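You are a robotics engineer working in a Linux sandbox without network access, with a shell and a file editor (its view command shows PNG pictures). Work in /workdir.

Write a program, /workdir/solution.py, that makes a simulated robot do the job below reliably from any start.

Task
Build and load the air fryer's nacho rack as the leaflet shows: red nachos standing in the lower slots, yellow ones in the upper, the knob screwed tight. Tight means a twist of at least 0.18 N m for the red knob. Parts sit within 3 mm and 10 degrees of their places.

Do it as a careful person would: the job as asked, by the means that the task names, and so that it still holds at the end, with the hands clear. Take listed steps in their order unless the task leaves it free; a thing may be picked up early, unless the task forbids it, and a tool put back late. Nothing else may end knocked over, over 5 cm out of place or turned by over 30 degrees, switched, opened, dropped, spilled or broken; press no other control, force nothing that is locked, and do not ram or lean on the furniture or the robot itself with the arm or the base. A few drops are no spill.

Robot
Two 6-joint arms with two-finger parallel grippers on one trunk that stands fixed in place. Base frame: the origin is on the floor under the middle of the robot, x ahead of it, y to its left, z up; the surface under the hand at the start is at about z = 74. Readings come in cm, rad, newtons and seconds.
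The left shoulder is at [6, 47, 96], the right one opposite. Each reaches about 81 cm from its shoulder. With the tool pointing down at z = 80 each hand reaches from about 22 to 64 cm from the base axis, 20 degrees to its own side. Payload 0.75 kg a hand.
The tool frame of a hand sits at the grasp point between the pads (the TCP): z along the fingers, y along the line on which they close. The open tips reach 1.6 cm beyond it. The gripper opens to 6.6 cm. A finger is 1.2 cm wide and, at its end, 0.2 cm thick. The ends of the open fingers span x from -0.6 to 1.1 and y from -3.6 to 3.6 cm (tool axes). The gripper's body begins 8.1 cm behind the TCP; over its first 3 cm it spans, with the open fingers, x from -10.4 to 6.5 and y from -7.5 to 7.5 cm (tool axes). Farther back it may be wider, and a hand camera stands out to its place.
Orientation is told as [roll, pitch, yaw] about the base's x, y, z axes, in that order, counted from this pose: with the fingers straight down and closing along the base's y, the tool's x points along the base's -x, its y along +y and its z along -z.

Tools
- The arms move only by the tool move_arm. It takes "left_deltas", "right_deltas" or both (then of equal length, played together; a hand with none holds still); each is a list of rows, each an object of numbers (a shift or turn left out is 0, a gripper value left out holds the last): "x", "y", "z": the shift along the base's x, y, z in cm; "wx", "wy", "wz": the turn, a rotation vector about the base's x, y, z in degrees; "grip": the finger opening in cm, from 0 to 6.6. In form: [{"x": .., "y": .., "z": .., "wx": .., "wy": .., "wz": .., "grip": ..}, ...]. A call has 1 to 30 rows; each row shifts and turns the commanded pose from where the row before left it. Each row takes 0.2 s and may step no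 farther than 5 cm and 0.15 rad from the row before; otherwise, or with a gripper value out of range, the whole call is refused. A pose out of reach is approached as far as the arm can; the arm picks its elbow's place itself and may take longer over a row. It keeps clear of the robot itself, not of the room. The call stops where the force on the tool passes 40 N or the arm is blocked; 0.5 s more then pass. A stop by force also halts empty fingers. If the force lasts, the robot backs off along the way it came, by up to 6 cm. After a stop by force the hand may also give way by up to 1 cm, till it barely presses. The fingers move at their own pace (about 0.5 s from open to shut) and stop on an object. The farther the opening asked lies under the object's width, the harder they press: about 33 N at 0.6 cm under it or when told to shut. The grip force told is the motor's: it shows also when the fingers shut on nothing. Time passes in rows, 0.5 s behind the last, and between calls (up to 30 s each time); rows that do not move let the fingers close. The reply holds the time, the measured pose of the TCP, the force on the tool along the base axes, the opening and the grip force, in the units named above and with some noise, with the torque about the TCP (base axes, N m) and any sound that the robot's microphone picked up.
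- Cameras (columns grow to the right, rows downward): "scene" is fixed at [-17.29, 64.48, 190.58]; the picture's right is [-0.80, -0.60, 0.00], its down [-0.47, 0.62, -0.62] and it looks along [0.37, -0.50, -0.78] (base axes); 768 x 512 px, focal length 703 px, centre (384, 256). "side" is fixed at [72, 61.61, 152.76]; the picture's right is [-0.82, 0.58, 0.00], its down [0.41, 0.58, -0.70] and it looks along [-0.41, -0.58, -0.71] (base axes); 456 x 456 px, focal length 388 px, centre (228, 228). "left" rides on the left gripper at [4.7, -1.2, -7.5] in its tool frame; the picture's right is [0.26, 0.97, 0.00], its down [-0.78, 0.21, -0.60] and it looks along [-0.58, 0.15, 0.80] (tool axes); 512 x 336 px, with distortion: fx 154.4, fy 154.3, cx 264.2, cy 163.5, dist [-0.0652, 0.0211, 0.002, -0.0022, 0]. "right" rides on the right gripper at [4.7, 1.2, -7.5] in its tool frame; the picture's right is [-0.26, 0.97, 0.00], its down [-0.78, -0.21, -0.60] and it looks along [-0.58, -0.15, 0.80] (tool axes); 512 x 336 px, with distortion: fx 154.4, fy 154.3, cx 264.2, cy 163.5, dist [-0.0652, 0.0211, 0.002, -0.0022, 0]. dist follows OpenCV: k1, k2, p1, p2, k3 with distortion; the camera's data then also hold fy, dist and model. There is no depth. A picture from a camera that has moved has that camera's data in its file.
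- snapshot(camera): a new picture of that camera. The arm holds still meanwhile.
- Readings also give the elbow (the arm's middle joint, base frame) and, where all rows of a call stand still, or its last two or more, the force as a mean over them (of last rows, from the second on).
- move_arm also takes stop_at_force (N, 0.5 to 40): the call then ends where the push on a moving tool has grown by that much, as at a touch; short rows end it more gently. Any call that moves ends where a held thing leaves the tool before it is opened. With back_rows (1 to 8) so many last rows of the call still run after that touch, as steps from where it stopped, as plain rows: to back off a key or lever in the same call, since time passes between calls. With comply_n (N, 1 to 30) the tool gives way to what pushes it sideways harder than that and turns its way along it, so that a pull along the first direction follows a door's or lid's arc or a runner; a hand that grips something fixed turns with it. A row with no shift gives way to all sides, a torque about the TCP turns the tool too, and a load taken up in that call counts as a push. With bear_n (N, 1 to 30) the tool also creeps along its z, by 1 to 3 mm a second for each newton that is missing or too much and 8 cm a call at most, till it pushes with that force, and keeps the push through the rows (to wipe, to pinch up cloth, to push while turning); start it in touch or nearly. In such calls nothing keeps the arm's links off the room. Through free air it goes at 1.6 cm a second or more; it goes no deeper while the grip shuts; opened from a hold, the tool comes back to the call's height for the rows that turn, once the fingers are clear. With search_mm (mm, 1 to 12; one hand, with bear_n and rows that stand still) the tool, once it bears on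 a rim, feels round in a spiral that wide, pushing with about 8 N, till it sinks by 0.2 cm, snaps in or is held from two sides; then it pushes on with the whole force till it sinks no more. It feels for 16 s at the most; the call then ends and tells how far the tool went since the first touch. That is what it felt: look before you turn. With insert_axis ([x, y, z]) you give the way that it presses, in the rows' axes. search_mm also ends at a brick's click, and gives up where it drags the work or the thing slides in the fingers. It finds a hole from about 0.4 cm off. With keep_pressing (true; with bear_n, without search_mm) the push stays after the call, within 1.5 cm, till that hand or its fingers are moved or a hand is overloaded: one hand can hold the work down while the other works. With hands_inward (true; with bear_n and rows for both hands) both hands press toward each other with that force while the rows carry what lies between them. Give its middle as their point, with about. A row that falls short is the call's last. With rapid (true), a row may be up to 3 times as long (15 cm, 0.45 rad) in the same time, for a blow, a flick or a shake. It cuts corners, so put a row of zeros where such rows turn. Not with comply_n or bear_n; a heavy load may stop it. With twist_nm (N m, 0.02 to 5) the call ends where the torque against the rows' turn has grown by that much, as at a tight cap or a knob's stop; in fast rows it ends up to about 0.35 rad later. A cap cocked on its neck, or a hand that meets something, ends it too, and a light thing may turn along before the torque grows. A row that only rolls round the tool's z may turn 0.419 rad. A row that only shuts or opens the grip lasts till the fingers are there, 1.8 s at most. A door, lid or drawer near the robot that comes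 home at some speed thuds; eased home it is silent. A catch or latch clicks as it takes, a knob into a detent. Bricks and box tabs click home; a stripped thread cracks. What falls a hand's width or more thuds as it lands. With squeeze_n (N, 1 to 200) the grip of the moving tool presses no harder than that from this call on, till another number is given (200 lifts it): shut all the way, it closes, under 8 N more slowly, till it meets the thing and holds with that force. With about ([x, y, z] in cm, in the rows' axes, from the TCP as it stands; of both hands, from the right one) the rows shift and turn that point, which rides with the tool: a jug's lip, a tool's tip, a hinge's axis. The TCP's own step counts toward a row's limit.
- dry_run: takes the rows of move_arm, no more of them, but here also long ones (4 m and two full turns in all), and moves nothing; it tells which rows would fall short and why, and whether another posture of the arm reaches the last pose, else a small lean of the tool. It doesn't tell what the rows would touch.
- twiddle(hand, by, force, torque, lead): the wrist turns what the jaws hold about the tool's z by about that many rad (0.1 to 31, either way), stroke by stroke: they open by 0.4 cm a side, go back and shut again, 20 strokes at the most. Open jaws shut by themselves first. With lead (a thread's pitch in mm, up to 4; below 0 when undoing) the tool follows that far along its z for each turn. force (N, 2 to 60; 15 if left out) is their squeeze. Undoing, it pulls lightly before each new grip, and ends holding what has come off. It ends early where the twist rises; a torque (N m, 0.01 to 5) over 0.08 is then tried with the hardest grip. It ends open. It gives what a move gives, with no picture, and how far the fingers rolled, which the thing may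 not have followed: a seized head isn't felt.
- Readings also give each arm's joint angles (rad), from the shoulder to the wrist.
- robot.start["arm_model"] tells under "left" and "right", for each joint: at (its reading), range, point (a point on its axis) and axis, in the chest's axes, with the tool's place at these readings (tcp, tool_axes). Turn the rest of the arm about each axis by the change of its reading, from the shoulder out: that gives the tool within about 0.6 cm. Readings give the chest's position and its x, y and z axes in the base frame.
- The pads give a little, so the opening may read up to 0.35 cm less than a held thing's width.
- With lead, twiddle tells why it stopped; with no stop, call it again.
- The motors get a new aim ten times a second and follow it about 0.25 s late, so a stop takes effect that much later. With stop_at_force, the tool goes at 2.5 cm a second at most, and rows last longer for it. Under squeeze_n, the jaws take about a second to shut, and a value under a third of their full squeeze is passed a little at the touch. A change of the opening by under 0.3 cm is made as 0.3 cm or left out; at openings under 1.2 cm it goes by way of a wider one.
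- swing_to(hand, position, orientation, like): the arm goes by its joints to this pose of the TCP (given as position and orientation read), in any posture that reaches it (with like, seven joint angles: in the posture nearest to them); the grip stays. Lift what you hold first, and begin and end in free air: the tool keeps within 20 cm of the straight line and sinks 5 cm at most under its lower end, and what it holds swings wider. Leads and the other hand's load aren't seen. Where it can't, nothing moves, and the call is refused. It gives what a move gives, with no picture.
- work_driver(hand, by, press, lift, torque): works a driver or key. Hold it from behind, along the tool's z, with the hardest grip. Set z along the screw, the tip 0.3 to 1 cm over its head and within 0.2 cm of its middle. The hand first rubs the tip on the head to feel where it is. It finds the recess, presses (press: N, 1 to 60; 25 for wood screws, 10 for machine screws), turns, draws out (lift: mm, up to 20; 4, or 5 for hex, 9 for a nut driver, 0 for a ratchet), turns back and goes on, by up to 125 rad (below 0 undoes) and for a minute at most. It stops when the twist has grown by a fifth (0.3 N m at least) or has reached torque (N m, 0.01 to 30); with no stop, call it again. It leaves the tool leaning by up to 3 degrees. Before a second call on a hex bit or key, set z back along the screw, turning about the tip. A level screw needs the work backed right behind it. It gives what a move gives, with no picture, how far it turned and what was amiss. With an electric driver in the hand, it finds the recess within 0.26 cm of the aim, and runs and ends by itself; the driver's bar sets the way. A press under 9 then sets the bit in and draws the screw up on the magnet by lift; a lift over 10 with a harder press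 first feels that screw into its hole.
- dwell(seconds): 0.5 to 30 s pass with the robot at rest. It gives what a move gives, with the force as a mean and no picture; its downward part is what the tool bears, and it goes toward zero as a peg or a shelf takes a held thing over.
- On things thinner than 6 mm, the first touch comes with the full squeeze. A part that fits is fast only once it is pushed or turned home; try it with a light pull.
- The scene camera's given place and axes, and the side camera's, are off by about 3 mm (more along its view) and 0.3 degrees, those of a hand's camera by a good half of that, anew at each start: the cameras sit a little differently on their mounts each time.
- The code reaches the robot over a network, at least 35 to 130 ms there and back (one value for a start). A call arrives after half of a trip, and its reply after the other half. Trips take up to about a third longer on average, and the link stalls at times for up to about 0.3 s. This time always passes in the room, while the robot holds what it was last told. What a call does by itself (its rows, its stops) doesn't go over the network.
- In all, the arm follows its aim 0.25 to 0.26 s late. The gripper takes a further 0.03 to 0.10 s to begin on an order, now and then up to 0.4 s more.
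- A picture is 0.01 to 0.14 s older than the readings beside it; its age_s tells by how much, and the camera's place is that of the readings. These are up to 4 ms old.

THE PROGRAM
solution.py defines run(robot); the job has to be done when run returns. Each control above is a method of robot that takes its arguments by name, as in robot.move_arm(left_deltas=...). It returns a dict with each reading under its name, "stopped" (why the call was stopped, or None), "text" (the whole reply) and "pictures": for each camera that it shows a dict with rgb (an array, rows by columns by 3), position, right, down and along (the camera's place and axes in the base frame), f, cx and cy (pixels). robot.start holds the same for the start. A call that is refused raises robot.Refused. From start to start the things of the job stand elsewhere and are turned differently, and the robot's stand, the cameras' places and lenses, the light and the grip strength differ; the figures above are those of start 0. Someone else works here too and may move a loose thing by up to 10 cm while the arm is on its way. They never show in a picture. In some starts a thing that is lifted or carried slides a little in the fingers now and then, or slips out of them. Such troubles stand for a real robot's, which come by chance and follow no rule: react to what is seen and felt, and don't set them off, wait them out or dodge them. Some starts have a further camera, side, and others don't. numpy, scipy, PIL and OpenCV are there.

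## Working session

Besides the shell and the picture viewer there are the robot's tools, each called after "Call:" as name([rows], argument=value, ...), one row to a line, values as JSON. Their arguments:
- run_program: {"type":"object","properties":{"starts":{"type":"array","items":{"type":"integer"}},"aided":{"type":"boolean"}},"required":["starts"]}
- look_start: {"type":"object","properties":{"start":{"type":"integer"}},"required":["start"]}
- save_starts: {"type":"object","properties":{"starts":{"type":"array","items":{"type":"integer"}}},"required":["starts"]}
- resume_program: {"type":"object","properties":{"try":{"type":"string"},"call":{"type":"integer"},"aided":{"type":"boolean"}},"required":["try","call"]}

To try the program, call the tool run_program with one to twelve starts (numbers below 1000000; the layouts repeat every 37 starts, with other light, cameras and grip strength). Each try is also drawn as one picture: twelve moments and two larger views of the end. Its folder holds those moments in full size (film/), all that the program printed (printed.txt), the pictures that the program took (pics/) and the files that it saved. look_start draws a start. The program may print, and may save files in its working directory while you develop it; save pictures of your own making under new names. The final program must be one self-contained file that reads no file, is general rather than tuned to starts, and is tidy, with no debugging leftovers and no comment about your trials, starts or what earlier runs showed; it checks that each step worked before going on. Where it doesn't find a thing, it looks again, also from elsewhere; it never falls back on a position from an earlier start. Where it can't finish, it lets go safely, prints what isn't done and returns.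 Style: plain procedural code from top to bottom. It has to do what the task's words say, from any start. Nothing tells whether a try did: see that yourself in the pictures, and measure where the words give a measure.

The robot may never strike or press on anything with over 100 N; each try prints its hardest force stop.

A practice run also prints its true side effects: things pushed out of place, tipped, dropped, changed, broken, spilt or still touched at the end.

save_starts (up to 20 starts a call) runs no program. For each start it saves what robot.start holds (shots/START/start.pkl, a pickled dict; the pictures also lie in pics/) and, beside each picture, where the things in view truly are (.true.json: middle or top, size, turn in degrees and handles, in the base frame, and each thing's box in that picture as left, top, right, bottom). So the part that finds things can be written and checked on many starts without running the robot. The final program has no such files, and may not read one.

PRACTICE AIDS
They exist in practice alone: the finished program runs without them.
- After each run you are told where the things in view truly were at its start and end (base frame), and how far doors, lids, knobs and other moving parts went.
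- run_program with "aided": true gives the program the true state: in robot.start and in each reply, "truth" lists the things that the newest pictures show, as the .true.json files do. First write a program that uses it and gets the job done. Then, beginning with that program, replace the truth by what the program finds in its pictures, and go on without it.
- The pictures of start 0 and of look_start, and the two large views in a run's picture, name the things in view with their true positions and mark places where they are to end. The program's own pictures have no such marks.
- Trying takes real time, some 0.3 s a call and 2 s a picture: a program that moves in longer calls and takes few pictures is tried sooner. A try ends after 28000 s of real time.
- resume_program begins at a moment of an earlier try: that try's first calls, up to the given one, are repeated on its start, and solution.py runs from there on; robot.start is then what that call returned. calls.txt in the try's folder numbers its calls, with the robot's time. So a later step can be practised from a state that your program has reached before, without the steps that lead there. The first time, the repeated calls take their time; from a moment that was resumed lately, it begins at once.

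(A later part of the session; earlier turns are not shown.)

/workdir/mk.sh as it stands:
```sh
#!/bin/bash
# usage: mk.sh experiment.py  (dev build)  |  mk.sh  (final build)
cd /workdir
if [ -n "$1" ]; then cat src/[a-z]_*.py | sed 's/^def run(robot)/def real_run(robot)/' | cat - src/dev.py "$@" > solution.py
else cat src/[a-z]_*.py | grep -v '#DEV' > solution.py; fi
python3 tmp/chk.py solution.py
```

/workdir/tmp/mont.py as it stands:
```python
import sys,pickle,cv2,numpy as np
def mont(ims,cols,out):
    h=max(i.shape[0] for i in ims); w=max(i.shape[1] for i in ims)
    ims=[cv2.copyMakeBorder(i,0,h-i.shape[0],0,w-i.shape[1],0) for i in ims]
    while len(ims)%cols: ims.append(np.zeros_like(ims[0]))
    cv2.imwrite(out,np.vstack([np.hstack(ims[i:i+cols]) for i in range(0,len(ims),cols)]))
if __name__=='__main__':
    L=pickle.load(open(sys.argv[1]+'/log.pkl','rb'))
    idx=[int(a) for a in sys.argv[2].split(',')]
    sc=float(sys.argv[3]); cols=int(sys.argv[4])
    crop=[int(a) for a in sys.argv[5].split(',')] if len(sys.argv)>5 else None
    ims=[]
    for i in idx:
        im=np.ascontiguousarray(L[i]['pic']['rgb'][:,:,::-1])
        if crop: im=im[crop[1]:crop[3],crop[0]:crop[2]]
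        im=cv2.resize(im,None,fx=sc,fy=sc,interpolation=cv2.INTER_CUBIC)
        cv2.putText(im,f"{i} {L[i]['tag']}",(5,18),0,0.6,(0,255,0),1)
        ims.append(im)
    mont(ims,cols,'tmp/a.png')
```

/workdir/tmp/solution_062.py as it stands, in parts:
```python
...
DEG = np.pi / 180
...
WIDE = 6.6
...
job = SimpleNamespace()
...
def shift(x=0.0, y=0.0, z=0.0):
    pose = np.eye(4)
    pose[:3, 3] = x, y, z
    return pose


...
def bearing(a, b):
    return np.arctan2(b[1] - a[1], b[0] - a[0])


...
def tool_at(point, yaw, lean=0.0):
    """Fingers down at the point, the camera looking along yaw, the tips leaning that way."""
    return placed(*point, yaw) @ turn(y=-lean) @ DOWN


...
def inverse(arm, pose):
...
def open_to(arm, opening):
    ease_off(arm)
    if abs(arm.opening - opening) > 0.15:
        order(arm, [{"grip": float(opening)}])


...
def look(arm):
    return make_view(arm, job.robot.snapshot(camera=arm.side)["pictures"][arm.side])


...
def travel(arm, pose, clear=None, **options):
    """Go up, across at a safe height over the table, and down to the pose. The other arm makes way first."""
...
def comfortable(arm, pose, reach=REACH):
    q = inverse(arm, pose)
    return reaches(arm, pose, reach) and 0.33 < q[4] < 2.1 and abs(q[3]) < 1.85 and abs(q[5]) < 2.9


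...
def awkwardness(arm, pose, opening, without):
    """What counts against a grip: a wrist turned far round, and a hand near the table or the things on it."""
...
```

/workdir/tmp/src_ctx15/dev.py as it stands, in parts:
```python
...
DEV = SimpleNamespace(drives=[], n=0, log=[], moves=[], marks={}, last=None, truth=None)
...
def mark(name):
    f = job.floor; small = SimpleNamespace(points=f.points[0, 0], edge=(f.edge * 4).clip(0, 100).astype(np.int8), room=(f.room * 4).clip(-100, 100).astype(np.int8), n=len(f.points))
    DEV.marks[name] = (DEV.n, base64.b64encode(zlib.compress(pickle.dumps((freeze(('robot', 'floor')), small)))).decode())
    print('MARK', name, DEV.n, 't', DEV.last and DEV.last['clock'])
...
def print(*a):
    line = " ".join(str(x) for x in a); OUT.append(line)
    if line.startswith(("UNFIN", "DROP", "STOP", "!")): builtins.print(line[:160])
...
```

View /workdir/runs/062_start1058/film.png

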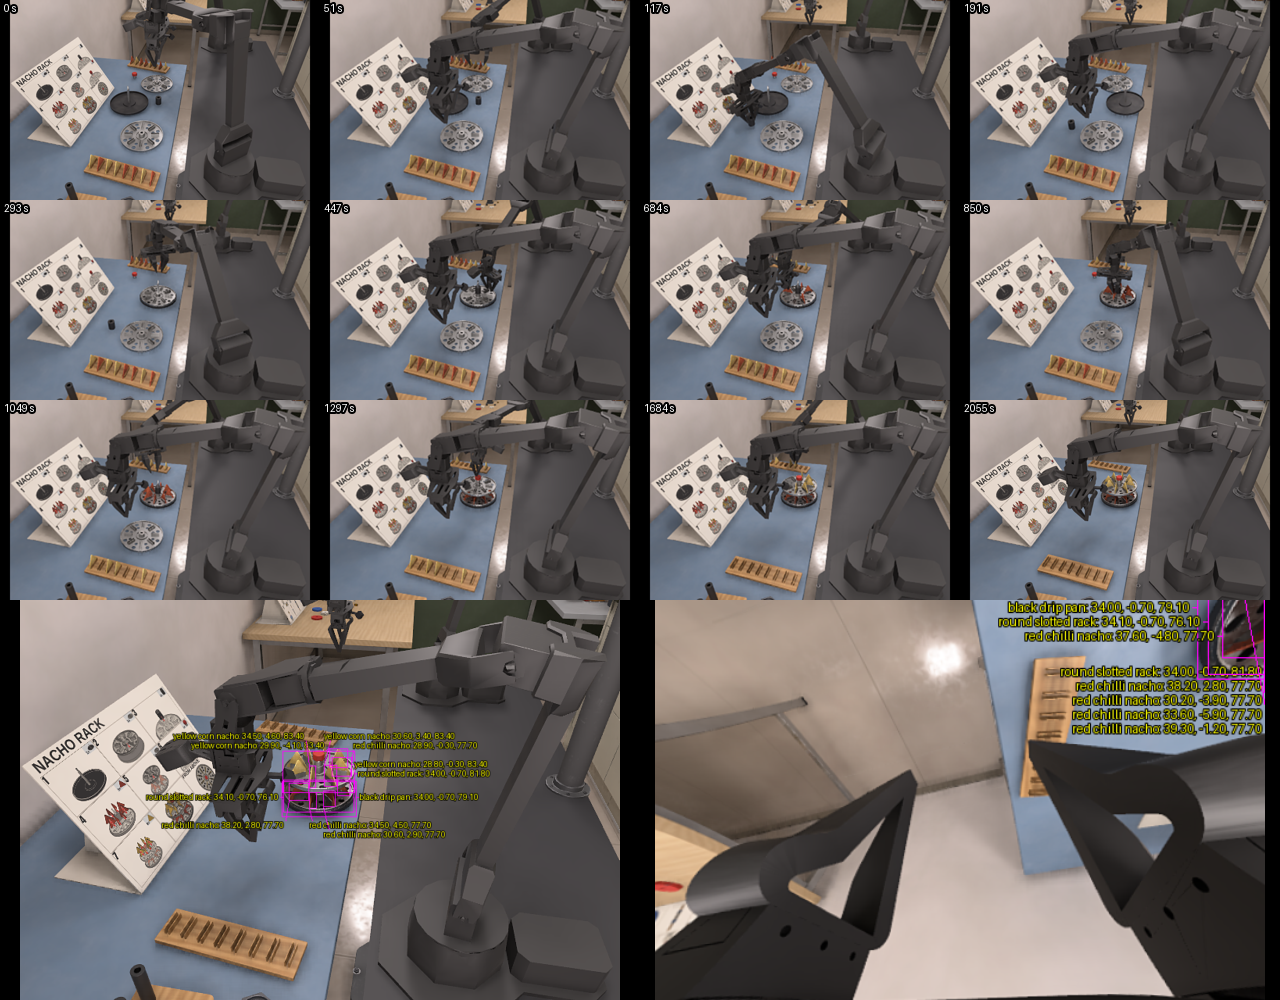

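```bash
cd /workdir; cat > tmp/end062.py <<'E'
import numpy as np
D={
1037:((36.1,-2.4,-90),(36.2,-2.4,-90),(36.1,-2.4,-90),"39.9 1.3 -134 30.8 -2.4 0 36.1 2.9 -90 32.5 1.3 135 32.4 -6.2 -134 36.2 -7.6 -89 39.8 -6.1 -44 41.4 -2.4 180","40 1.4 -135 32.5 1.4 135 36.2 2.8 90 30.8 -2.4 -179"),
1044:((35.1,-2.3,-88),(35.1,-2.3,-89),(35.1,-2.3,2),"31.3 1.4 -43 35 3 -88 29.8 -2.4 2 38.7 1.5 -132 31.5 -6.1 -133 35.3 -7.5 -88 40.5 -2.1 -179 39 -5.9 -44","31.2 1.5 -44 35 3.1 -88 29.7 -2.3 1 38.9 1.6 -134"),
1058:((34,-.7,-94),(34,-.7,-95),(34.1,-.7,-95),"37.6 -4.8 131 34.5 4.5 85 38.2 2.8 41 30.6 2.9 130 30.2 -3.9 -140 33.6 -5.9 -94 39.3 -1.2 176 28.9 -.3 175","29.9 -4.1 41 30.6 3.4 130 34.5 4.6 86 28.8 -.3 175"),
1062:((40.4,-4.5,-84),(40.3,-4.4,-84),(40.3,-4.5,-85),"37 -8.4 50 39.9 .7 95 35.1 -4.9 -175 36.2 -1.1 141 40.8 -9.6 -85 44.3 -7.7 140 45.6 -3.9 -176 43.7 -.3 -131","36.9 -8.5 51 39.9 .9 96 40.9 -9.6 96 36.2 -1.1 141"),
1067:((42.5,-7.7,-91),(42.5,-7.7,178),(42.5,-7.7,-92),"38.7 -11.2 -136 42.7 -2.5 -91 42.4 -13 -89 38.7 -4.1 -47 37.3 -7.8 178 46.1 -11.4 -49 47.9 -7.9 179 46.4 -3.9 -137","38.6 -11.3 -137 42.7 -2.4 -92 46.3 -4 -137 38.9 -3.9 -47"),
1068:((34.5,-4.2,-87),(34.5,-4.3,3),(34.5,-4.3,-87),"30.6 -.7 -42 34.2 1.1 -87 29.3 -4.5 3 30.9 -8.3 -132 34.8 -9.4 -87 39.8 -3.8 -177 38.5 -7.8 -42","30.4 -.6 -42 34.3 1.1 -87 29 -4.5 3 38 -.3 -132 31 -8.2 -132"),
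1070:((35.9,-1.6,-90),(35.9,-1.6,-90),(35.9,-1.6,90),"32.2 2.2 -45 35.8 3.8 -89 30.7 -1.6 0 39.6 2 -135 32.2 -5.3 -135 35.9 -6.7 -90 39.3 -5.4 -45 41.1 -1.5 -180","32.1 2.1 -45 36 3.8 -90 30.7 -1.6 1 39.7 2.2 -135"),
1071:((33,-6.7,-90),(32.9,-6.7,-90),(33,-6.7,-90),"36.5 -2.7 -135 32.9 -1.5 -90 27.6 -6.8 0 29.2 -3 -45 29.3 -10.4 -135 32.9 -12 -90 38.1 -6.4 -180 36.6 -10.3 -46","36.7 -3 -135 32.8 -1.3 -90 27.6 -6.7 0 29.1 -3 -45"),
1072:((40.7,-5.8,-104),(40.7,-5.8,-104),(40.7,-5.8,-104),"36.2 -8.5 -148 35.5 -4.5 -14 42 -.7 -104 38 -1.3 -59 39.4 -10.8 -104 43.4 -10.2 -58 45.8 -7 166","36.1 -8.4 -149 35.5 -4.5 -14 42 -.6 -104 37.9 -1.3 -59 39.4 -10.9 -104"),
1036:((33.6,-.9,-90),(33.6,-.9,-91),(33.6,-.9,91),"29.8 2.8 -44 33.5 4.4 -89 39 -.8 1 28.3 -.9 1 29.8 -4.8 -134 33.7 -6.2 -89 37.3 -4.6 -44 37.2 2.8 -134","29.9 3 -47 33.7 4.5 -91 28.4 -.7 -1 29.7 -4.7 -136"),
1039:((36.7,-2.4,-98),(36.7,-2.4,82),(36.7,-2.4,83),"32.5 -5.6 -142 37.4 2.8 -98 31.7 -1.7 -8 33.5 1.9 -52 36 -7.6 -97 42 -3.1 172 39.9 -6.6 -53 40.9 .8 -143","32.4 -5.6 -143 37.4 2.9 -98 31.3 -1.6 -8 33.4 1.9 -53"),
1041:((33.4,3.6,-88),(33.5,3.6,-88),(33.5,3.5,-88),"36.8 7.6 -133 29.6 7.2 136 38.8 3.7 3 33.3 8.8 92 29.9 -.3 -133 33.7 -1.8 -88 28.2 3.4 -177 37.4 0 -44","29.5 7.3 137 33.2 9 92 38.7 3.9 -177 37.2 7.5 47"),
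}
for s,(pan,up,lo,R,Y) in D.items():
    out=[]
    for ref_name in ('pan','rack'):
      for rack,T in ((lo,R),(up,Y)):
        ref=pan if ref_name=='pan' else rack
        T=np.array(T.split(),float).reshape(-1,3); a=np.radians(ref[2]+45*np.arange(8))
        P=np.c_[ref[0]+5.3*np.cos(a),ref[1]+5.3*np.sin(a)]
        d=np.linalg.norm(T[:,None,:2]-P,axis=2).min(1)*10
        out.append(d.round(1).tolist() if ref_name=='rack' else round(d.max(),1))
    print(s,*out)
E
python3 tmp/end062.py; ls runs/062_start1058/pics | head; ls runs/062_start1058/pics | wc -l; cat runs/062_start1058/calls.txt | awk '{print $4}' | sort | uniq -c
```

```text
1037 1.6 1.6 [0.7, 0.0, 0.0, 1.6, 0.7, 1.4, 0.7, 0.0] [0.7, 0.7, 1.0, 1.0]
1044 1.1 2.1 [1.1, 0.9, 0.9, 0.8, 0.8, 1.0, 1.0, 0.3] [1.5, 1.0, 1.4, 1.5]
1058 4.1 1.3 [1.0, 1.0, 1.0, 4.7, 2.6, 0.9, 0.9, 1.0] [0.4, 0.4, 0.4, 1.0]
1062 2.6 2.0 [1.9, 1.0, 1.0, 0.4, 1.8, 2.2, 1.4, 1.4] [0.7, 1.6, 0.8, 0.4]
1067 2.4 1.2 [1.4, 1.0, 0.9, 3.3, 3.0, 1.8, 1.0, 1.9] [0.3, 0.2, 1.1, 0.8]
1068 1.7 2.1 [0.7, 1.1, 1.2, 0.8, 1.9, 2.2, 0.8] [2.2, 1.3, 2.2, 0.8, 0.6]
1070 3.5 1.4 [0.7, 1.4, 1.0, 1.6, 0.7, 2.0, 3.5, 1.4] [0.7, 1.4, 1.0, 0.7]
1071 3.6 2.2 [3.5, 1.4, 1.4, 0.7, 0.7, 1.0, 3.6, 2.1] [0.7, 1.4, 0.0, 0.7]
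1072 1.5 1.4 [0.5, 0.6, 0.5, 0.5, 1.4, 1.5, 0.9] [1.4, 0.6, 0.6, 0.8, 0.5]
1036 1.6 2.2 [0.2, 0.1, 1.0, 0.9, 1.5, 0.1, 1.1, 1.4] [0.9, 1.0, 1.5, 1.5]
1039 2.5 1.6 [0.7, 0.8, 2.7, 1.4, 0.8, 0.7, 0.7, 0.7] [0.7, 0.6, 1.6, 1.3]
1041 2.5 1.9 [3.9, 0.9, 0.2, 0.2, 0.8, 0.2, 0.9, 1.2] [1.5, 1.5, 1.5, 0.9]
000_left.json
000_left.png
000_right.json
000_right.png
000_scene.json
000_scene.png
000_side.json
000_side.png
002_left.json
002_left.png
370
   1201 move_arm
    181 snapshot
```

```bash
cd /workdir; cat tmp/judge.py; python3 tmp/judge.py 061 2>&1 | cut -c1-260 | head -90
```

```text
# judge.py RUN : last known true offsets (radial, lateral, z, tilt) of the nachos in each tier, per-call flips
import sys,pickle,glob,numpy as np
np.set_printoptions(precision=2,suppress=True,linewidth=170)
def stream(d):
    M=pickle.load(open(d+'/mov.pkl','rb')); L=pickle.load(open(d+'/log.pkl','rb')); S=[]
    for n,name,kw,o in M:
        if 'T' in o: S.append((n,o['tag'],o['T']))
    for e in L:
        T=e['truth']; T=T['things'] if isinstance(T,dict) else T
        S.append((e['n'],'SNAP<'+e['tag'],[(t['name'],t['centre'],t['yaw'],t['tilt']) for t in T or []]))
    return sorted(S,key=lambda s:s[0])
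def nachos(T):
    pan=[t for t in T if 'pan' in t[0]]; out={}
    if not pan: return out
    p=pan[0]
    for name,c,yaw,tilt in T:
        if 'nacho' not in name or np.hypot(c[0]-p[1][0],c[1]-p[1][1])>9: continue
        z=77.7 if c[2]<80.5 else 83.4
        R=[t for t in T if 'rack' in t[0] and abs(t[1][2]-(z-1.6))<.3 and np.hypot(t[1][0]-p[1][0],t[1][1]-p[1][1])<1]
        if not R: continue
        d=np.subtract(c,R[0][1]); a=np.degrees(np.arctan2(d[1],d[0])); k=int(round((a-p[2])/45))%8
        out[('r' if z<80 else 'y')+str(k)]=(np.hypot(*d[:2])-5.3,np.radians((a-R[0][2]+22.5)%45-22.5)*5.3,c[2]-z,tilt)
    return out
if __name__=='__main__':
  for d in sorted(glob.glob(f'/workdir/runs/{sys.argv[1]}*')):
    S=stream(d); K=pickle.load(open(d+'/marks.pkl','rb')); m4=K['4'][0] if '4' in K else 0; state={}; ev=[(v[0],'|'+k+'|') for k,v in K.items() if k in '567']
    for n,tag,T in S:
        N=nachos(T); ch=[]
        for k,v in N.items():
            if k[0]=='r' and n>m4 and k in state and (state[k][3]>4)!=(v[3]>4): ch.append(('+' if v[3]>4 else '-')+k)
            state[k]=v
        if ch: ev.append((n,f"\n      {n} {''.join(ch)} "+tag.replace('order<','').replace('send<','').replace('drive<','')[:70]))
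    bad={k:np.round(v,2).tolist() for k,v in state.items() if np.linalg.norm(v[:3])>0.26 or v[3]>4}
    print(d[-8:],len(state),'worst %.2f'%max([np.linalg.norm(v[:3]) for v in state.values()]+[0]),bad,' '.join(e[1] for e in sorted(ev)))
start261 12 worst 0.20 {} |5| |6| |7|
start265 14 worst 3.21 {'y7': [0.12, 0.23, 3.2, 0.0]} |5| |6| |7|
start269 12 worst 0.18 {} |5| |6| |7|
start270 12 worst 0.21 {} |5| |6| |7|
start273 12 worst 0.32 {'r1': [0.05, -0.32, 0.0, 9.0]} |5| 
      866 +r1 wiggle<sink<set_knob<screw_knob |6| |7|
start276 12 worst 0.13 {} |5| |6| |7|
start279 12 worst 0.22 {} |5| |6| |7|
start280 12 worst 0.15 {} |5| |6| |7|
start283 12 worst 0.18 {} |5| |6| |7|
start284 12 worst 0.24 {} |5| |6| |7|
start287 12 worst 0.17 {} |5| |6| |7|
start288 12 worst 0.14 {} |5| |6| |7|
```

```bash
cd /workdir; python3 - <<'E'
import glob,re
for s in (1058,1067,1070,1071,1041,1037,1072):
    L=[l.split() for l in open(f'runs/062_start{s}/calls.txt')]
    print(s,len(L))
E
cat runs/062_start1058/pics/002_left.json | head -c 900; echo; ls runs/062_start1058/pics | grep png | tr '\n' ' '
```

```text
1058 1382
1067 1364
1070 1314
1071 1307
1041 1132
1037 1192
1072 1391
{"position": [30.27, 27.81, 98.19], "right": [0.355, 0.9349, 0.0042], "down": [0.7535, -0.2888, 0.5905], "along": [0.5533, -0.2064, -0.807], "f": 154.4, "cx": 264.2, "cy": 163.5, "fy": 154.3, "dist": [-0.0652, 0.0211, 0.002, -0.0022, 0], "model": "radial", "age_s": 0.089}
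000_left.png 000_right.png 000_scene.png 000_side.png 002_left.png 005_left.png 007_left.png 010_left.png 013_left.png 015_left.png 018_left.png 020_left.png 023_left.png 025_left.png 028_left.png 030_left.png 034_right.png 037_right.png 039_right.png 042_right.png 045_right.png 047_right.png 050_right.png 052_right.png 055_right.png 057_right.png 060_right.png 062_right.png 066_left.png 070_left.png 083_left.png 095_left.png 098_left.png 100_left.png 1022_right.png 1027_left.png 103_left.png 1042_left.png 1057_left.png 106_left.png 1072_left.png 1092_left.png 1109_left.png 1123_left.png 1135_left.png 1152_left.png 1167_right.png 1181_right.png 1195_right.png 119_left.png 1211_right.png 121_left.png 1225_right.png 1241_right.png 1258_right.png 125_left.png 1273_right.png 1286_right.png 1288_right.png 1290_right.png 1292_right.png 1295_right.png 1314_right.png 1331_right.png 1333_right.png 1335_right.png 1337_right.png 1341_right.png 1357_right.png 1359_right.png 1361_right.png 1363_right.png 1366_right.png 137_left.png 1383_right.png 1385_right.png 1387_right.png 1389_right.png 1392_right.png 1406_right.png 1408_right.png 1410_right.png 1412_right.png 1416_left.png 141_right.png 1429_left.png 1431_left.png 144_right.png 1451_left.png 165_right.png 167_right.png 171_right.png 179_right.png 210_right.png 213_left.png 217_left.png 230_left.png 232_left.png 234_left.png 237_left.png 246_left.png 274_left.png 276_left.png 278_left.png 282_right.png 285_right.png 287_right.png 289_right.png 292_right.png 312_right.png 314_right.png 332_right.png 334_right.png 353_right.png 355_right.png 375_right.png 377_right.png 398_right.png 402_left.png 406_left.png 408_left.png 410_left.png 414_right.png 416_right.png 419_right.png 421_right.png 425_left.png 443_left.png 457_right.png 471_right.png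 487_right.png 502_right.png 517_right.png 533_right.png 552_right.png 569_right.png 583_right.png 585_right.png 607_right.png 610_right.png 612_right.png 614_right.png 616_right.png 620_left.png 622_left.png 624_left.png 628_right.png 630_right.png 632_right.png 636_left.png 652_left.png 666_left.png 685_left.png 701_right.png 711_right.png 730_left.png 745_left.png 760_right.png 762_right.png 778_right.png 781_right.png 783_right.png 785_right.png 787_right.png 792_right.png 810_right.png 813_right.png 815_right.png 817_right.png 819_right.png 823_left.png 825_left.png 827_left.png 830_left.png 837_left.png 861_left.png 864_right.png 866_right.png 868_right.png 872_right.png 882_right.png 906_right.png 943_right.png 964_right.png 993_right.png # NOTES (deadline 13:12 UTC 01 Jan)
```

```bash
cd /workdir
cat > tmp/e150.py <<'E'
def side_pictures():
    middle = job.pan.pose[:3, 3] + (0, 0, 3.5)
    for arm in job.arms:
        open_to(arm, WIDE)
        for aside in (-100, -75, -50, -25, 25, 50, 75, 100):
            yaw = bearing(arm.shoulder, middle) + aside * DEG
            pose = tool_at(middle, yaw, 55 * DEG) @ shift(0.22 * 21 - 4.7, 0, 7.5 - 21)
            cost = awkwardness(arm, pose, WIDE, [job.pan]) - 2 * abs(aside * DEG)
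            ok = comfortable(arm, pose) and cost < 0.01
            print('side view', arm.side, aside, round(yaw / DEG), comfortable(arm, pose), round(cost, 1), inverse(arm, pose).round(2))
            if ok:
                travel(arm, pose, rest=1)
                side_look(arm)
def side_look(arm):
    look(arm)
def experiment(robot):
    global VERBOSE, screw_knob
    VERBOSE = True
    plain = screw_knob
    def screw_knob(arm):
        plain(arm); mark('knob'); side_pictures(); mark('side')
    try: real_run(robot)
    except Exception:
        import traceback; print('! CRASH', DEV.n); print(traceback.format_exc())
E
./mk.sh tmp/e150.py; python3 -c "import solution"; cat tmp/lib.py | head -60; cat tmp/t50.py
```

```text
import sys,glob,pickle,json; sys.path.insert(0,'/workdir/tmp')
for _f in sorted(glob.glob('/workdir/src/[a-z]_*.py')): exec(compile(open(_f).read(),_f,'exec'))
from mont import mont
np.set_printoptions(precision=2,suppress=True,linewidth=160)
job.table=74.0; VERBOSE=False
def load(run): return pickle.load(open(glob.glob(f'/workdir/runs/{run}*')[0]+'/log.pkl','rb'))
def V(d):
    vars(job).update(pickle.loads(d['job'])); return make_view([a for a in job.arms if a.side==d['cam']][0],d['pic'])
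def six(p): return np.r_[p[:3, 3], turn_of(turn(z=-yaw_of(p)) @ p)[:2] / DEG, yaw_of(p) / DEG]
def draw(view,bodies=(),S=2,box=None,text='',pts=None,gain=1.0,col=(0,255,0)):
    x0,y0,x1,y1=box if box is not None else (0,0,view.rgb.shape[1],view.rgb.shape[0])
    M=np.float32([[S,0,(.5-x0)*S-.5],[0,S,(.5-y0)*S-.5]])
    im=cv2.warpAffine(np.clip(view.rgb[...,::-1]*gain,0,255).astype(np.uint8),M,(int((x1-x0)*S),int((y1-y0)*S)),flags=cv2.INTER_CUBIC)
    P=[outline(view,b,2.0)[0] for b in bodies]+([np.asarray(pts)] if pts is not None else [])
    for p in P:
        for q in (project(view,p)-(x0,y0)+.5)*S-.5:
            if abs(q).max()<5000: cv2.circle(im,(int(round(q[0])),int(round(q[1]))),1 if S>3 else 0,col,-1)
    cv2.putText(im,text,(3,12),0,.45,(0,255,255)); return im
def around(view,p,w,h=None):
    u=project(view,np.asarray(p,float)); h=h or w; return (int(u[0]-w),int(u[1]-h),int(u[0]-w)+2*w,int(u[1]-h)+2*h)
def show(ims,cols): mont(list(ims),cols,'/workdir/tmp/a.png')
def start_arms(s):
    st=pickle.load(open(f'/workdir/shots/{s}/start.pkl','rb')); job.arms=[new_arm(h,st) for h in ('left','right')]; take(st); return st
def fitdims(views,paint,make,x0,widths=(6,4,3,2,1.5,1.5)):
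    x=np.array(x0,float); ims=[np.where(v.clear,gaussian_filter(paint(v),.6),np.nan) for v in views]
    for w in widths:
        E=[find_edges(v,im,make(x),w) for v,im in zip(views,ims)]
        def res(x):
            o=[]
            for v,(P,px,n,_) in zip(views,E):
                if not len(px): continue
                best=np.full(len(px),1e9)
                for b in make(x):
                    C=project(v,outline(v,b,0.5)[0]).astype(np.float32)
                    d=np.array([cv2.pointPolygonTest(C,(float(a),float(c)),True) for a,c in px]); best=np.where(abs(d)<abs(best),d,best)
                o.append(best)
            return np.concatenate(o)
        r=least_squares(res,x,loss='cauchy',f_scale=w/4,diff_step=None,x_scale=1,jac=lambda x:np.array([(res(x+e*.01)-res(x-e*.01))/.02 for e in np.eye(len(x))]).T,max_nfev=8); x=r.x
    return x,np.median(abs(r.fun))
PAL=np.array([(0,0,0),(255,130,40),(60,140,200),(0,0,255),(70,70,70),(220,220,220)],np.uint8)
def topim(views,mid,half=50,z=75,S=2): return cv2.resize(PAL[top_view(views,mid,half,z)[1][::-1,::-1]],None,fx=S,fy=S,interpolation=0)
# t50.py RUN : calls that stopped with 'left the tool' and their neighbours
import sys; sys.path.insert(0,'/workdir/tmp')
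from judge import *
from collections import Counter
C=Counter(); shown=0
for d in sorted(glob.glob(f'/workdir/runs/{sys.argv[1]}*')):
    M=pickle.load(open(d+'/mov.pkl','rb'))
    for i,(n,name,kw,o) in enumerate(M):
        if o.get('stopped') and 'torque' not in o['stopped']:
            tag='<'.join([t for t in o['tag'].split('<') if t not in ('order','send','drive')][:2]); C[tag,o['stopped'].split(':')[1][:30]]+=1
            if 'nacho' in o['tag'] and shown<int(sys.argv[2]):
                shown+=1; print(d[-8:],o['stopped'])
                for n2,_,kw2,o2 in M[i-2:i+3]:
                    s='left' if 'left_deltas' in kw2 else 'right'; P=o2[s+'_position']
                    N=[(t[1],t[3]) for t in o2['T'] if 'nacho' in t[0] and np.hypot(t[1][0]-P[0],t[1][1]-P[1])<2.0]
                    print('   ',n2,'<'.join([t for t in o2['tag'].split('<') if t not in ('order','send','drive')][:2])[:24].ljust(24),'t%.1f'%o2['clock'],np.array(P),'o',o2[s+'_opening'],'f',o2[s+'_finger_force'],N)
print(C)
```

Call:
run_program(starts=[1058,1067,1070,1071,1041,1039,1062,1095,1104,1107,1108,1078], aided=true)

```text
start 1058: the program ran to its end; ended at 1719 s after 1220 calls; force stops 0; side effects: none; picture: runs/063_start1058/film.png
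truly, at the start (base frame, cm): black drip pan middle [47.0, 7.0, 79.1], turned -90.0 degrees; round slotted rack middle [36.1, 26.8, 75.0], turned -81.0 degrees; round slotted rack middle [37.5, -12.5, 75.0], turned -78.0 degrees; black riser middle [33.6, 4.1, 75.8], turned -92.0 degrees; red chilli nacho middle [27.7, 46.7, 77.5], turned -97.0 degrees; red chilli nacho middle [33.8, 45.9, 77.5], turned -97.0 degrees; red chilli nacho middle [36.9, 45.5, 77.5], turned -97.0 degrees; red chilli nacho middle [46.1, 44.3, 77.5], turned -97.0 degrees; red chilli nacho middle [38.4, -28.6, 77.5], turned -102.0 degrees; red chilli nacho middle [47.5, -30.5, 77.5], turned -102.0 degrees; red chilli nacho middle [50.5, -31.1, 77.5], turned -102.0 degrees; red chilli nacho middle [56.6, -32.4, 77.5], turned -102.0 degrees; yellow corn nacho middle [30.7, 46.3, 77.5], turned -97.0 degrees; yellow corn nacho middle [40.0, 45.1, 77.5], turned -97.0 degrees; yellow corn nacho middle [43.0, 44.7, 77.5], turned -97.0 degrees; yellow corn nacho middle [49.2, 43.9, 77.5], turned -97.0 degrees
truly, at the end (base frame, cm): black drip pan middle [34.2, -0.3, 79.1], turned -93.0 degrees; round slotted rack middle [34.1, -0.3, 81.8], turned -93.0 degrees; round slotted rack middle [34.2, -0.3, 76.1], turned -92.0 degrees; black riser middle [34.2, -0.3, 79.0], turned -88.0 degrees; red chilli nacho middle [30.7, 3.5, 77.7], turned 133.0 degrees; red chilli nacho middle [34.4, 4.9, 77.7], turned 89.0 degrees; red chilli nacho middle [29.0, -0.2, 77.7], turned 178.0 degrees; red chilli nacho middle [30.4, -3.9, 77.7], turned 43.0 degrees; red chilli nacho middle [34.1, -5.7, 77.7], turned -92.0 degrees; red chilli nacho middle [39.5, -0.6, 77.7], turned 177.0 degrees; red chilli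 nacho middle [37.8, -4.1, 77.7], turned -47.0 degrees; red chilli nacho middle [38.2, 3.3, 77.7], turned -138.0 degrees; yellow corn nacho middle [30.7, 3.6, 83.4], turned 132.0 degrees; yellow corn nacho middle [34.4, 5.0, 83.4], turned 88.0 degrees; yellow corn nacho middle [28.9, -0.1, 83.4], turned 178.0 degrees; yellow corn nacho middle [30.2, -3.9, 83.4], turned 42.0 degrees
STOPPED 453 stopped in row 1 (left hand): the held thing left the tool; the comman
STOPPED 482 stopped in row 1 (left hand): the held thing left the tool; the comman
STOPPED 606 stopped in row 1 (right hand): the held thing left the tool; the comma
STOPPED 924 stopped in row 20 (right hand): the torque grew by the amount asked; t

start 1067: the program ran to its end; ended at 2082 s after 1523 calls; force stops 0; side effects: none; picture: runs/063_start1067/film.png
truly, at the start (base frame, cm): black drip pan middle [56.2, -7.5, 79.1], turned -88.0 degrees; round slotted rack middle [44.0, 12.5, 75.0], turned -178.0 degrees; round slotted rack middle [47.5, -27.5, 75.0], turned -78.0 degrees; black riser middle [42.4, -11.0, 75.8], turned -52.0 degrees; red chilli nacho middle [47.8, 27.2, 77.5], turned -84.0 degrees; red chilli nacho middle [54.0, 27.9, 77.5], turned -84.0 degrees; red chilli nacho middle [57.1, 28.2, 77.5], turned -84.0 degrees; red chilli nacho middle [66.3, 29.2, 77.5], turned -84.0 degrees; red chilli nacho middle [48.0, -42.9, 77.5], turned -91.0 degrees; red chilli nacho middle [57.3, -43.1, 77.5], turned -91.0 degrees; red chilli nacho middle [60.4, -43.2, 77.5], turned -91.0 degrees; red chilli nacho middle [66.6, -43.4, 77.5], turned -91.0 degrees; yellow corn nacho middle [50.9, 27.5, 77.5], turned -84.0 degrees; yellow corn nacho middle [60.2, 28.5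, 77.5], turned -84.0 degrees; yellow corn nacho middle [63.2, 28.9, 77.5], turned -84.0 degrees; yellow corn nacho middle [69.4, 29.6, 77.5], turned -84.0 degrees
truly, at the end (base frame, cm): black drip pan middle [41.7, -6.4, 79.1], turned -88.0 degrees; round slotted rack middle [41.6, -6.3, 81.8], turned -178.0 degrees; round slotted rack middle [41.7, -6.4, 76.1], turned -88.0 degrees; black riser middle [41.7, -6.3, 79.0], turned 65.0 degrees; red chilli nacho middle [38.1, -10.3, 77.7], turned -133.0 degrees; red chilli nacho middle [41.5, -1.0, 77.7], turned -88.0 degrees; red chilli nacho middle [41.9, -11.6, 77.7], turned -88.0 degrees; red chilli nacho middle [37.7, -3.0, 77.7], turned -43.0 degrees; red chilli nacho middle [46.9, -6.2, 77.7], turned -178.0 degrees; red chilli nacho middle [36.5, -6.5, 77.7], turned -178.0 degrees; red chilli nacho middle [45.5, -10.0, 77.7], turned -43.0 degrees; red chilli nacho middle [45.3, -2.5, 77.7], turned -133.0 degrees; yellow corn nacho middle [38.0, -10.2, 83.4], turned -133.0 degrees; yellow corn nacho middle [41.4, -1.1, 83.4], turned -88.0 degrees; yellow corn nacho middle [45.1, -2.6, 83.4], turned -133.0 degrees; yellow corn nacho middle [37.8, -2.7, 83.4], turned -43.0 degrees
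STOPPED 128 stopped in row 15 (right hand): the held thing left the tool; the comm
DROPPED 128 0.95 [46.1  -7.4  82.85]
STOPPED 416 stopped in row 1 (left hand): the held thing left the tool; the comman
STOPPED 442 stopped in row 1 (left hand): the held thing left the tool; the comman
STOPPED 517 stopped in row 1 (left hand): the held thing left the tool; the comman
STOPPED 542 stopped in row 1 (right hand): the held thing left the tool; the comma
STOPPED 570 stopped in row 1 (left hand): the held thing left the tool; the comman
STOPPED 598 stopped in row 1 (right hand): the held thing left the tool; the comma
STOPPED 624 stopped in row 1 (right hand): the held thing left the tool; the comma
STOPPED 652 stopped in row 1 (right hand): the held thing left the tool; the comma
STOPPED 705 stopped in row 1 (right hand): the held thing left the tool; the comma
STOPPED 866 stopped in row 1 (right hand): the held thing left the tool; the comma
STOPPED 1095 stopped in row 14 (right hand): the torque grew by the amount asked; t
STOPPED 1205 stopped in row 1 (left hand): the held thing left the tool; the comman
STOPPED 1286 stopped in row 1 (right hand): the held thing left the tool; the comma
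STOPPED 1287 stopped in row 1 (right hand): the held thing left the tool; the comma
STOPPED 1394 stopped in row 1 (left hand): the held thing left the tool; the comman

start 1070: the program ran to its end; ended at 1679 s after 1241 calls; force stops 0; side effects: none; picture: runs/063_start1070/film.png
truly, at the start (base frame, cm): black drip pan middle [52.0, 7.0, 79.1], turned -90.0 degrees; round slotted rack middle [41.9, 27.7, 75.0], turned -73.0 degrees; round slotted rack middle [45.2, -13.0, 75.0], turned 86.0 degrees; black riser middle [60.3, 27.3, 75.8], turned 66.0 degrees; red chilli nacho middle [41.6, 43.8, 77.5], turned -76.0 degrees; red chilli nacho middle [47.6, 45.3, 77.5], turned -76.0 degrees; red chilli nacho middle [50.6, 46.1, 77.5], turned -76.0 degrees; red chilli nacho middle [59.6, 48.3, 77.5], turned -76.0 degrees; red chilli nacho middle [36.8, -28.0, 77.5], turned -99.0 degrees; red chilli nacho middle [46.0, -29.4, 77.5], turned -99.0 degrees; red chilli nacho middle [49.0, -29.9, 77.5], turned -99.0 degrees; red chilli nacho middle [55.2, -30.8, 77.5], turned -99.0 degrees; yellow corn nacho middle [44.6, 44.5, 77.5], turned -76.0 degrees; yellow corn nacho middle [53.6, 46.8, 77.5], turned -76.0 degrees; yellow corn nacho middle [56.6, 47.6, 77.5], turned -76.0 degrees; yellow corn nacho middle [62.7, 49.1, 77.5], turned -76.0 degrees
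truly, at the end (base frame, cm): black drip pan middle [36.7, -1.7, 79.1], turned -86.0 degrees; round slotted rack middle [36.7, -1.7, 81.8], turned -87.0 degrees; round slotted rack middle [36.7, -1.7, 76.1], turned 94.0 degrees; black riser middle [36.7, -1.6, 79.0], turned 21.0 degrees; red chilli nacho middle [32.7, 1.9, 77.7], turned -42.0 degrees; red chilli nacho middle [36.4, 3.6, 77.7], turned -86.0 degrees; red chilli nacho middle [31.5, -1.9, 77.7], turned 4.0 degrees; red chilli nacho middle [40.1, 2.2, 77.7], turned -131.0 degrees; red chilli nacho middle [33.3, -5.5, 77.7], turned -131.0 degrees; red chilli nacho middle [37.1, -6.8, 77.7], turned -87.0 degrees; red chilli nacho middle [40.7, -5.2, 77.7], turned -40.0 degrees; red chilli nacho middle [42.1, -1.3, 77.7], turned -176.0 degrees; yellow corn nacho middle [32.8, 1.8, 83.4], turned -42.0 degrees; yellow corn nacho middle [36.4, 3.7, 83.4], turned -86.0 degrees; yellow corn nacho middle [31.3, -2.0, 83.4], turned 4.0 degrees; yellow corn nacho middle [40.1, 2.2, 83.4], turned -132.0 degrees
STOPPED 359 stopped in row 1 (left hand): the held thing left the tool; the comman
STOPPED 417 stopped in row 1 (left hand): the held thing left the tool; the comman
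STOPPED 447 stopped in row 1 (right hand): the held thing left the tool; the comma
STOPPED 477 stopped in row 1 (right hand): the held thing left the tool; the comma
STOPPED 505 stopped in row 1 (right hand): the held thing left the tool; the comma
STOPPED 532 stopped in row 1 (right hand): the held thing left the tool; the comma
STOPPED 588 stopped in row 1 (right hand): the held thing left the tool; the comma
STOPPED 666 stopped in row 1 (right hand): the held thing left the tool; the comma
STOPPED 695 stopped in row 1 (right hand): the held thing left the tool; the comma
STOPPED 743 stopped in row 1 (right hand): the held thing left the tool; the comma
STOPPED 970 stopped in row 16 (right hand): the torque grew by the amount asked; t
STOPPED 1082 stopped in row 1 (left hand): the held thing left the tool; the comman
STOPPED 1164 stopped in row 1 (right hand): the held thing left the tool; the comma

start 1071: the program ran to its end; ended at 1800 s after 1346 calls; force stops 0; side effects: none; picture: runs/063_start1071/film.png
truly, at the start (base frame, cm): black drip pan middle [47.0, -8.0, 79.1], turned -90.0 degrees; round slotted rack middle [37.5, 11.5, 75.0], turned -78.0 degrees; round slotted rack middle [37.6, -28.9, 75.0], turned -89.0 degrees; black riser middle [34.9, -7.0, 75.8], turned -1.0 degrees; red chilli nacho middle [31.9, 31.4, 77.5], turned -100.0 degrees; red chilli nacho middle [38.0, 30.3, 77.5], turned -100.0 degrees; red chilli nacho middle [41.0, 29.7, 77.5], turned -100.0 degrees; red chilli nacho middle [50.2, 28.1, 77.5], turned -100.0 degrees; red chilli nacho middle [36.8, -47.1, 77.5], turned -90.0 degrees; red chilli nacho middle [46.1, -47.1, 77.5], turned -90.0 degrees; red chilli nacho middle [49.2, -47.1,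 77.5], turned -90.0 degrees; red chilli nacho middle [55.4, -47.1, 77.5], turned -90.0 degrees; yellow corn nacho middle [34.9, 30.9, 77.5], turned -100.0 degrees; yellow corn nacho middle [44.1, 29.2, 77.5], turned -100.0 degrees; yellow corn nacho middle [47.1, 28.6, 77.5], turned -100.0 degrees; yellow corn nacho middle [53.2, 27.5, 77.5], turned -100.0 degrees
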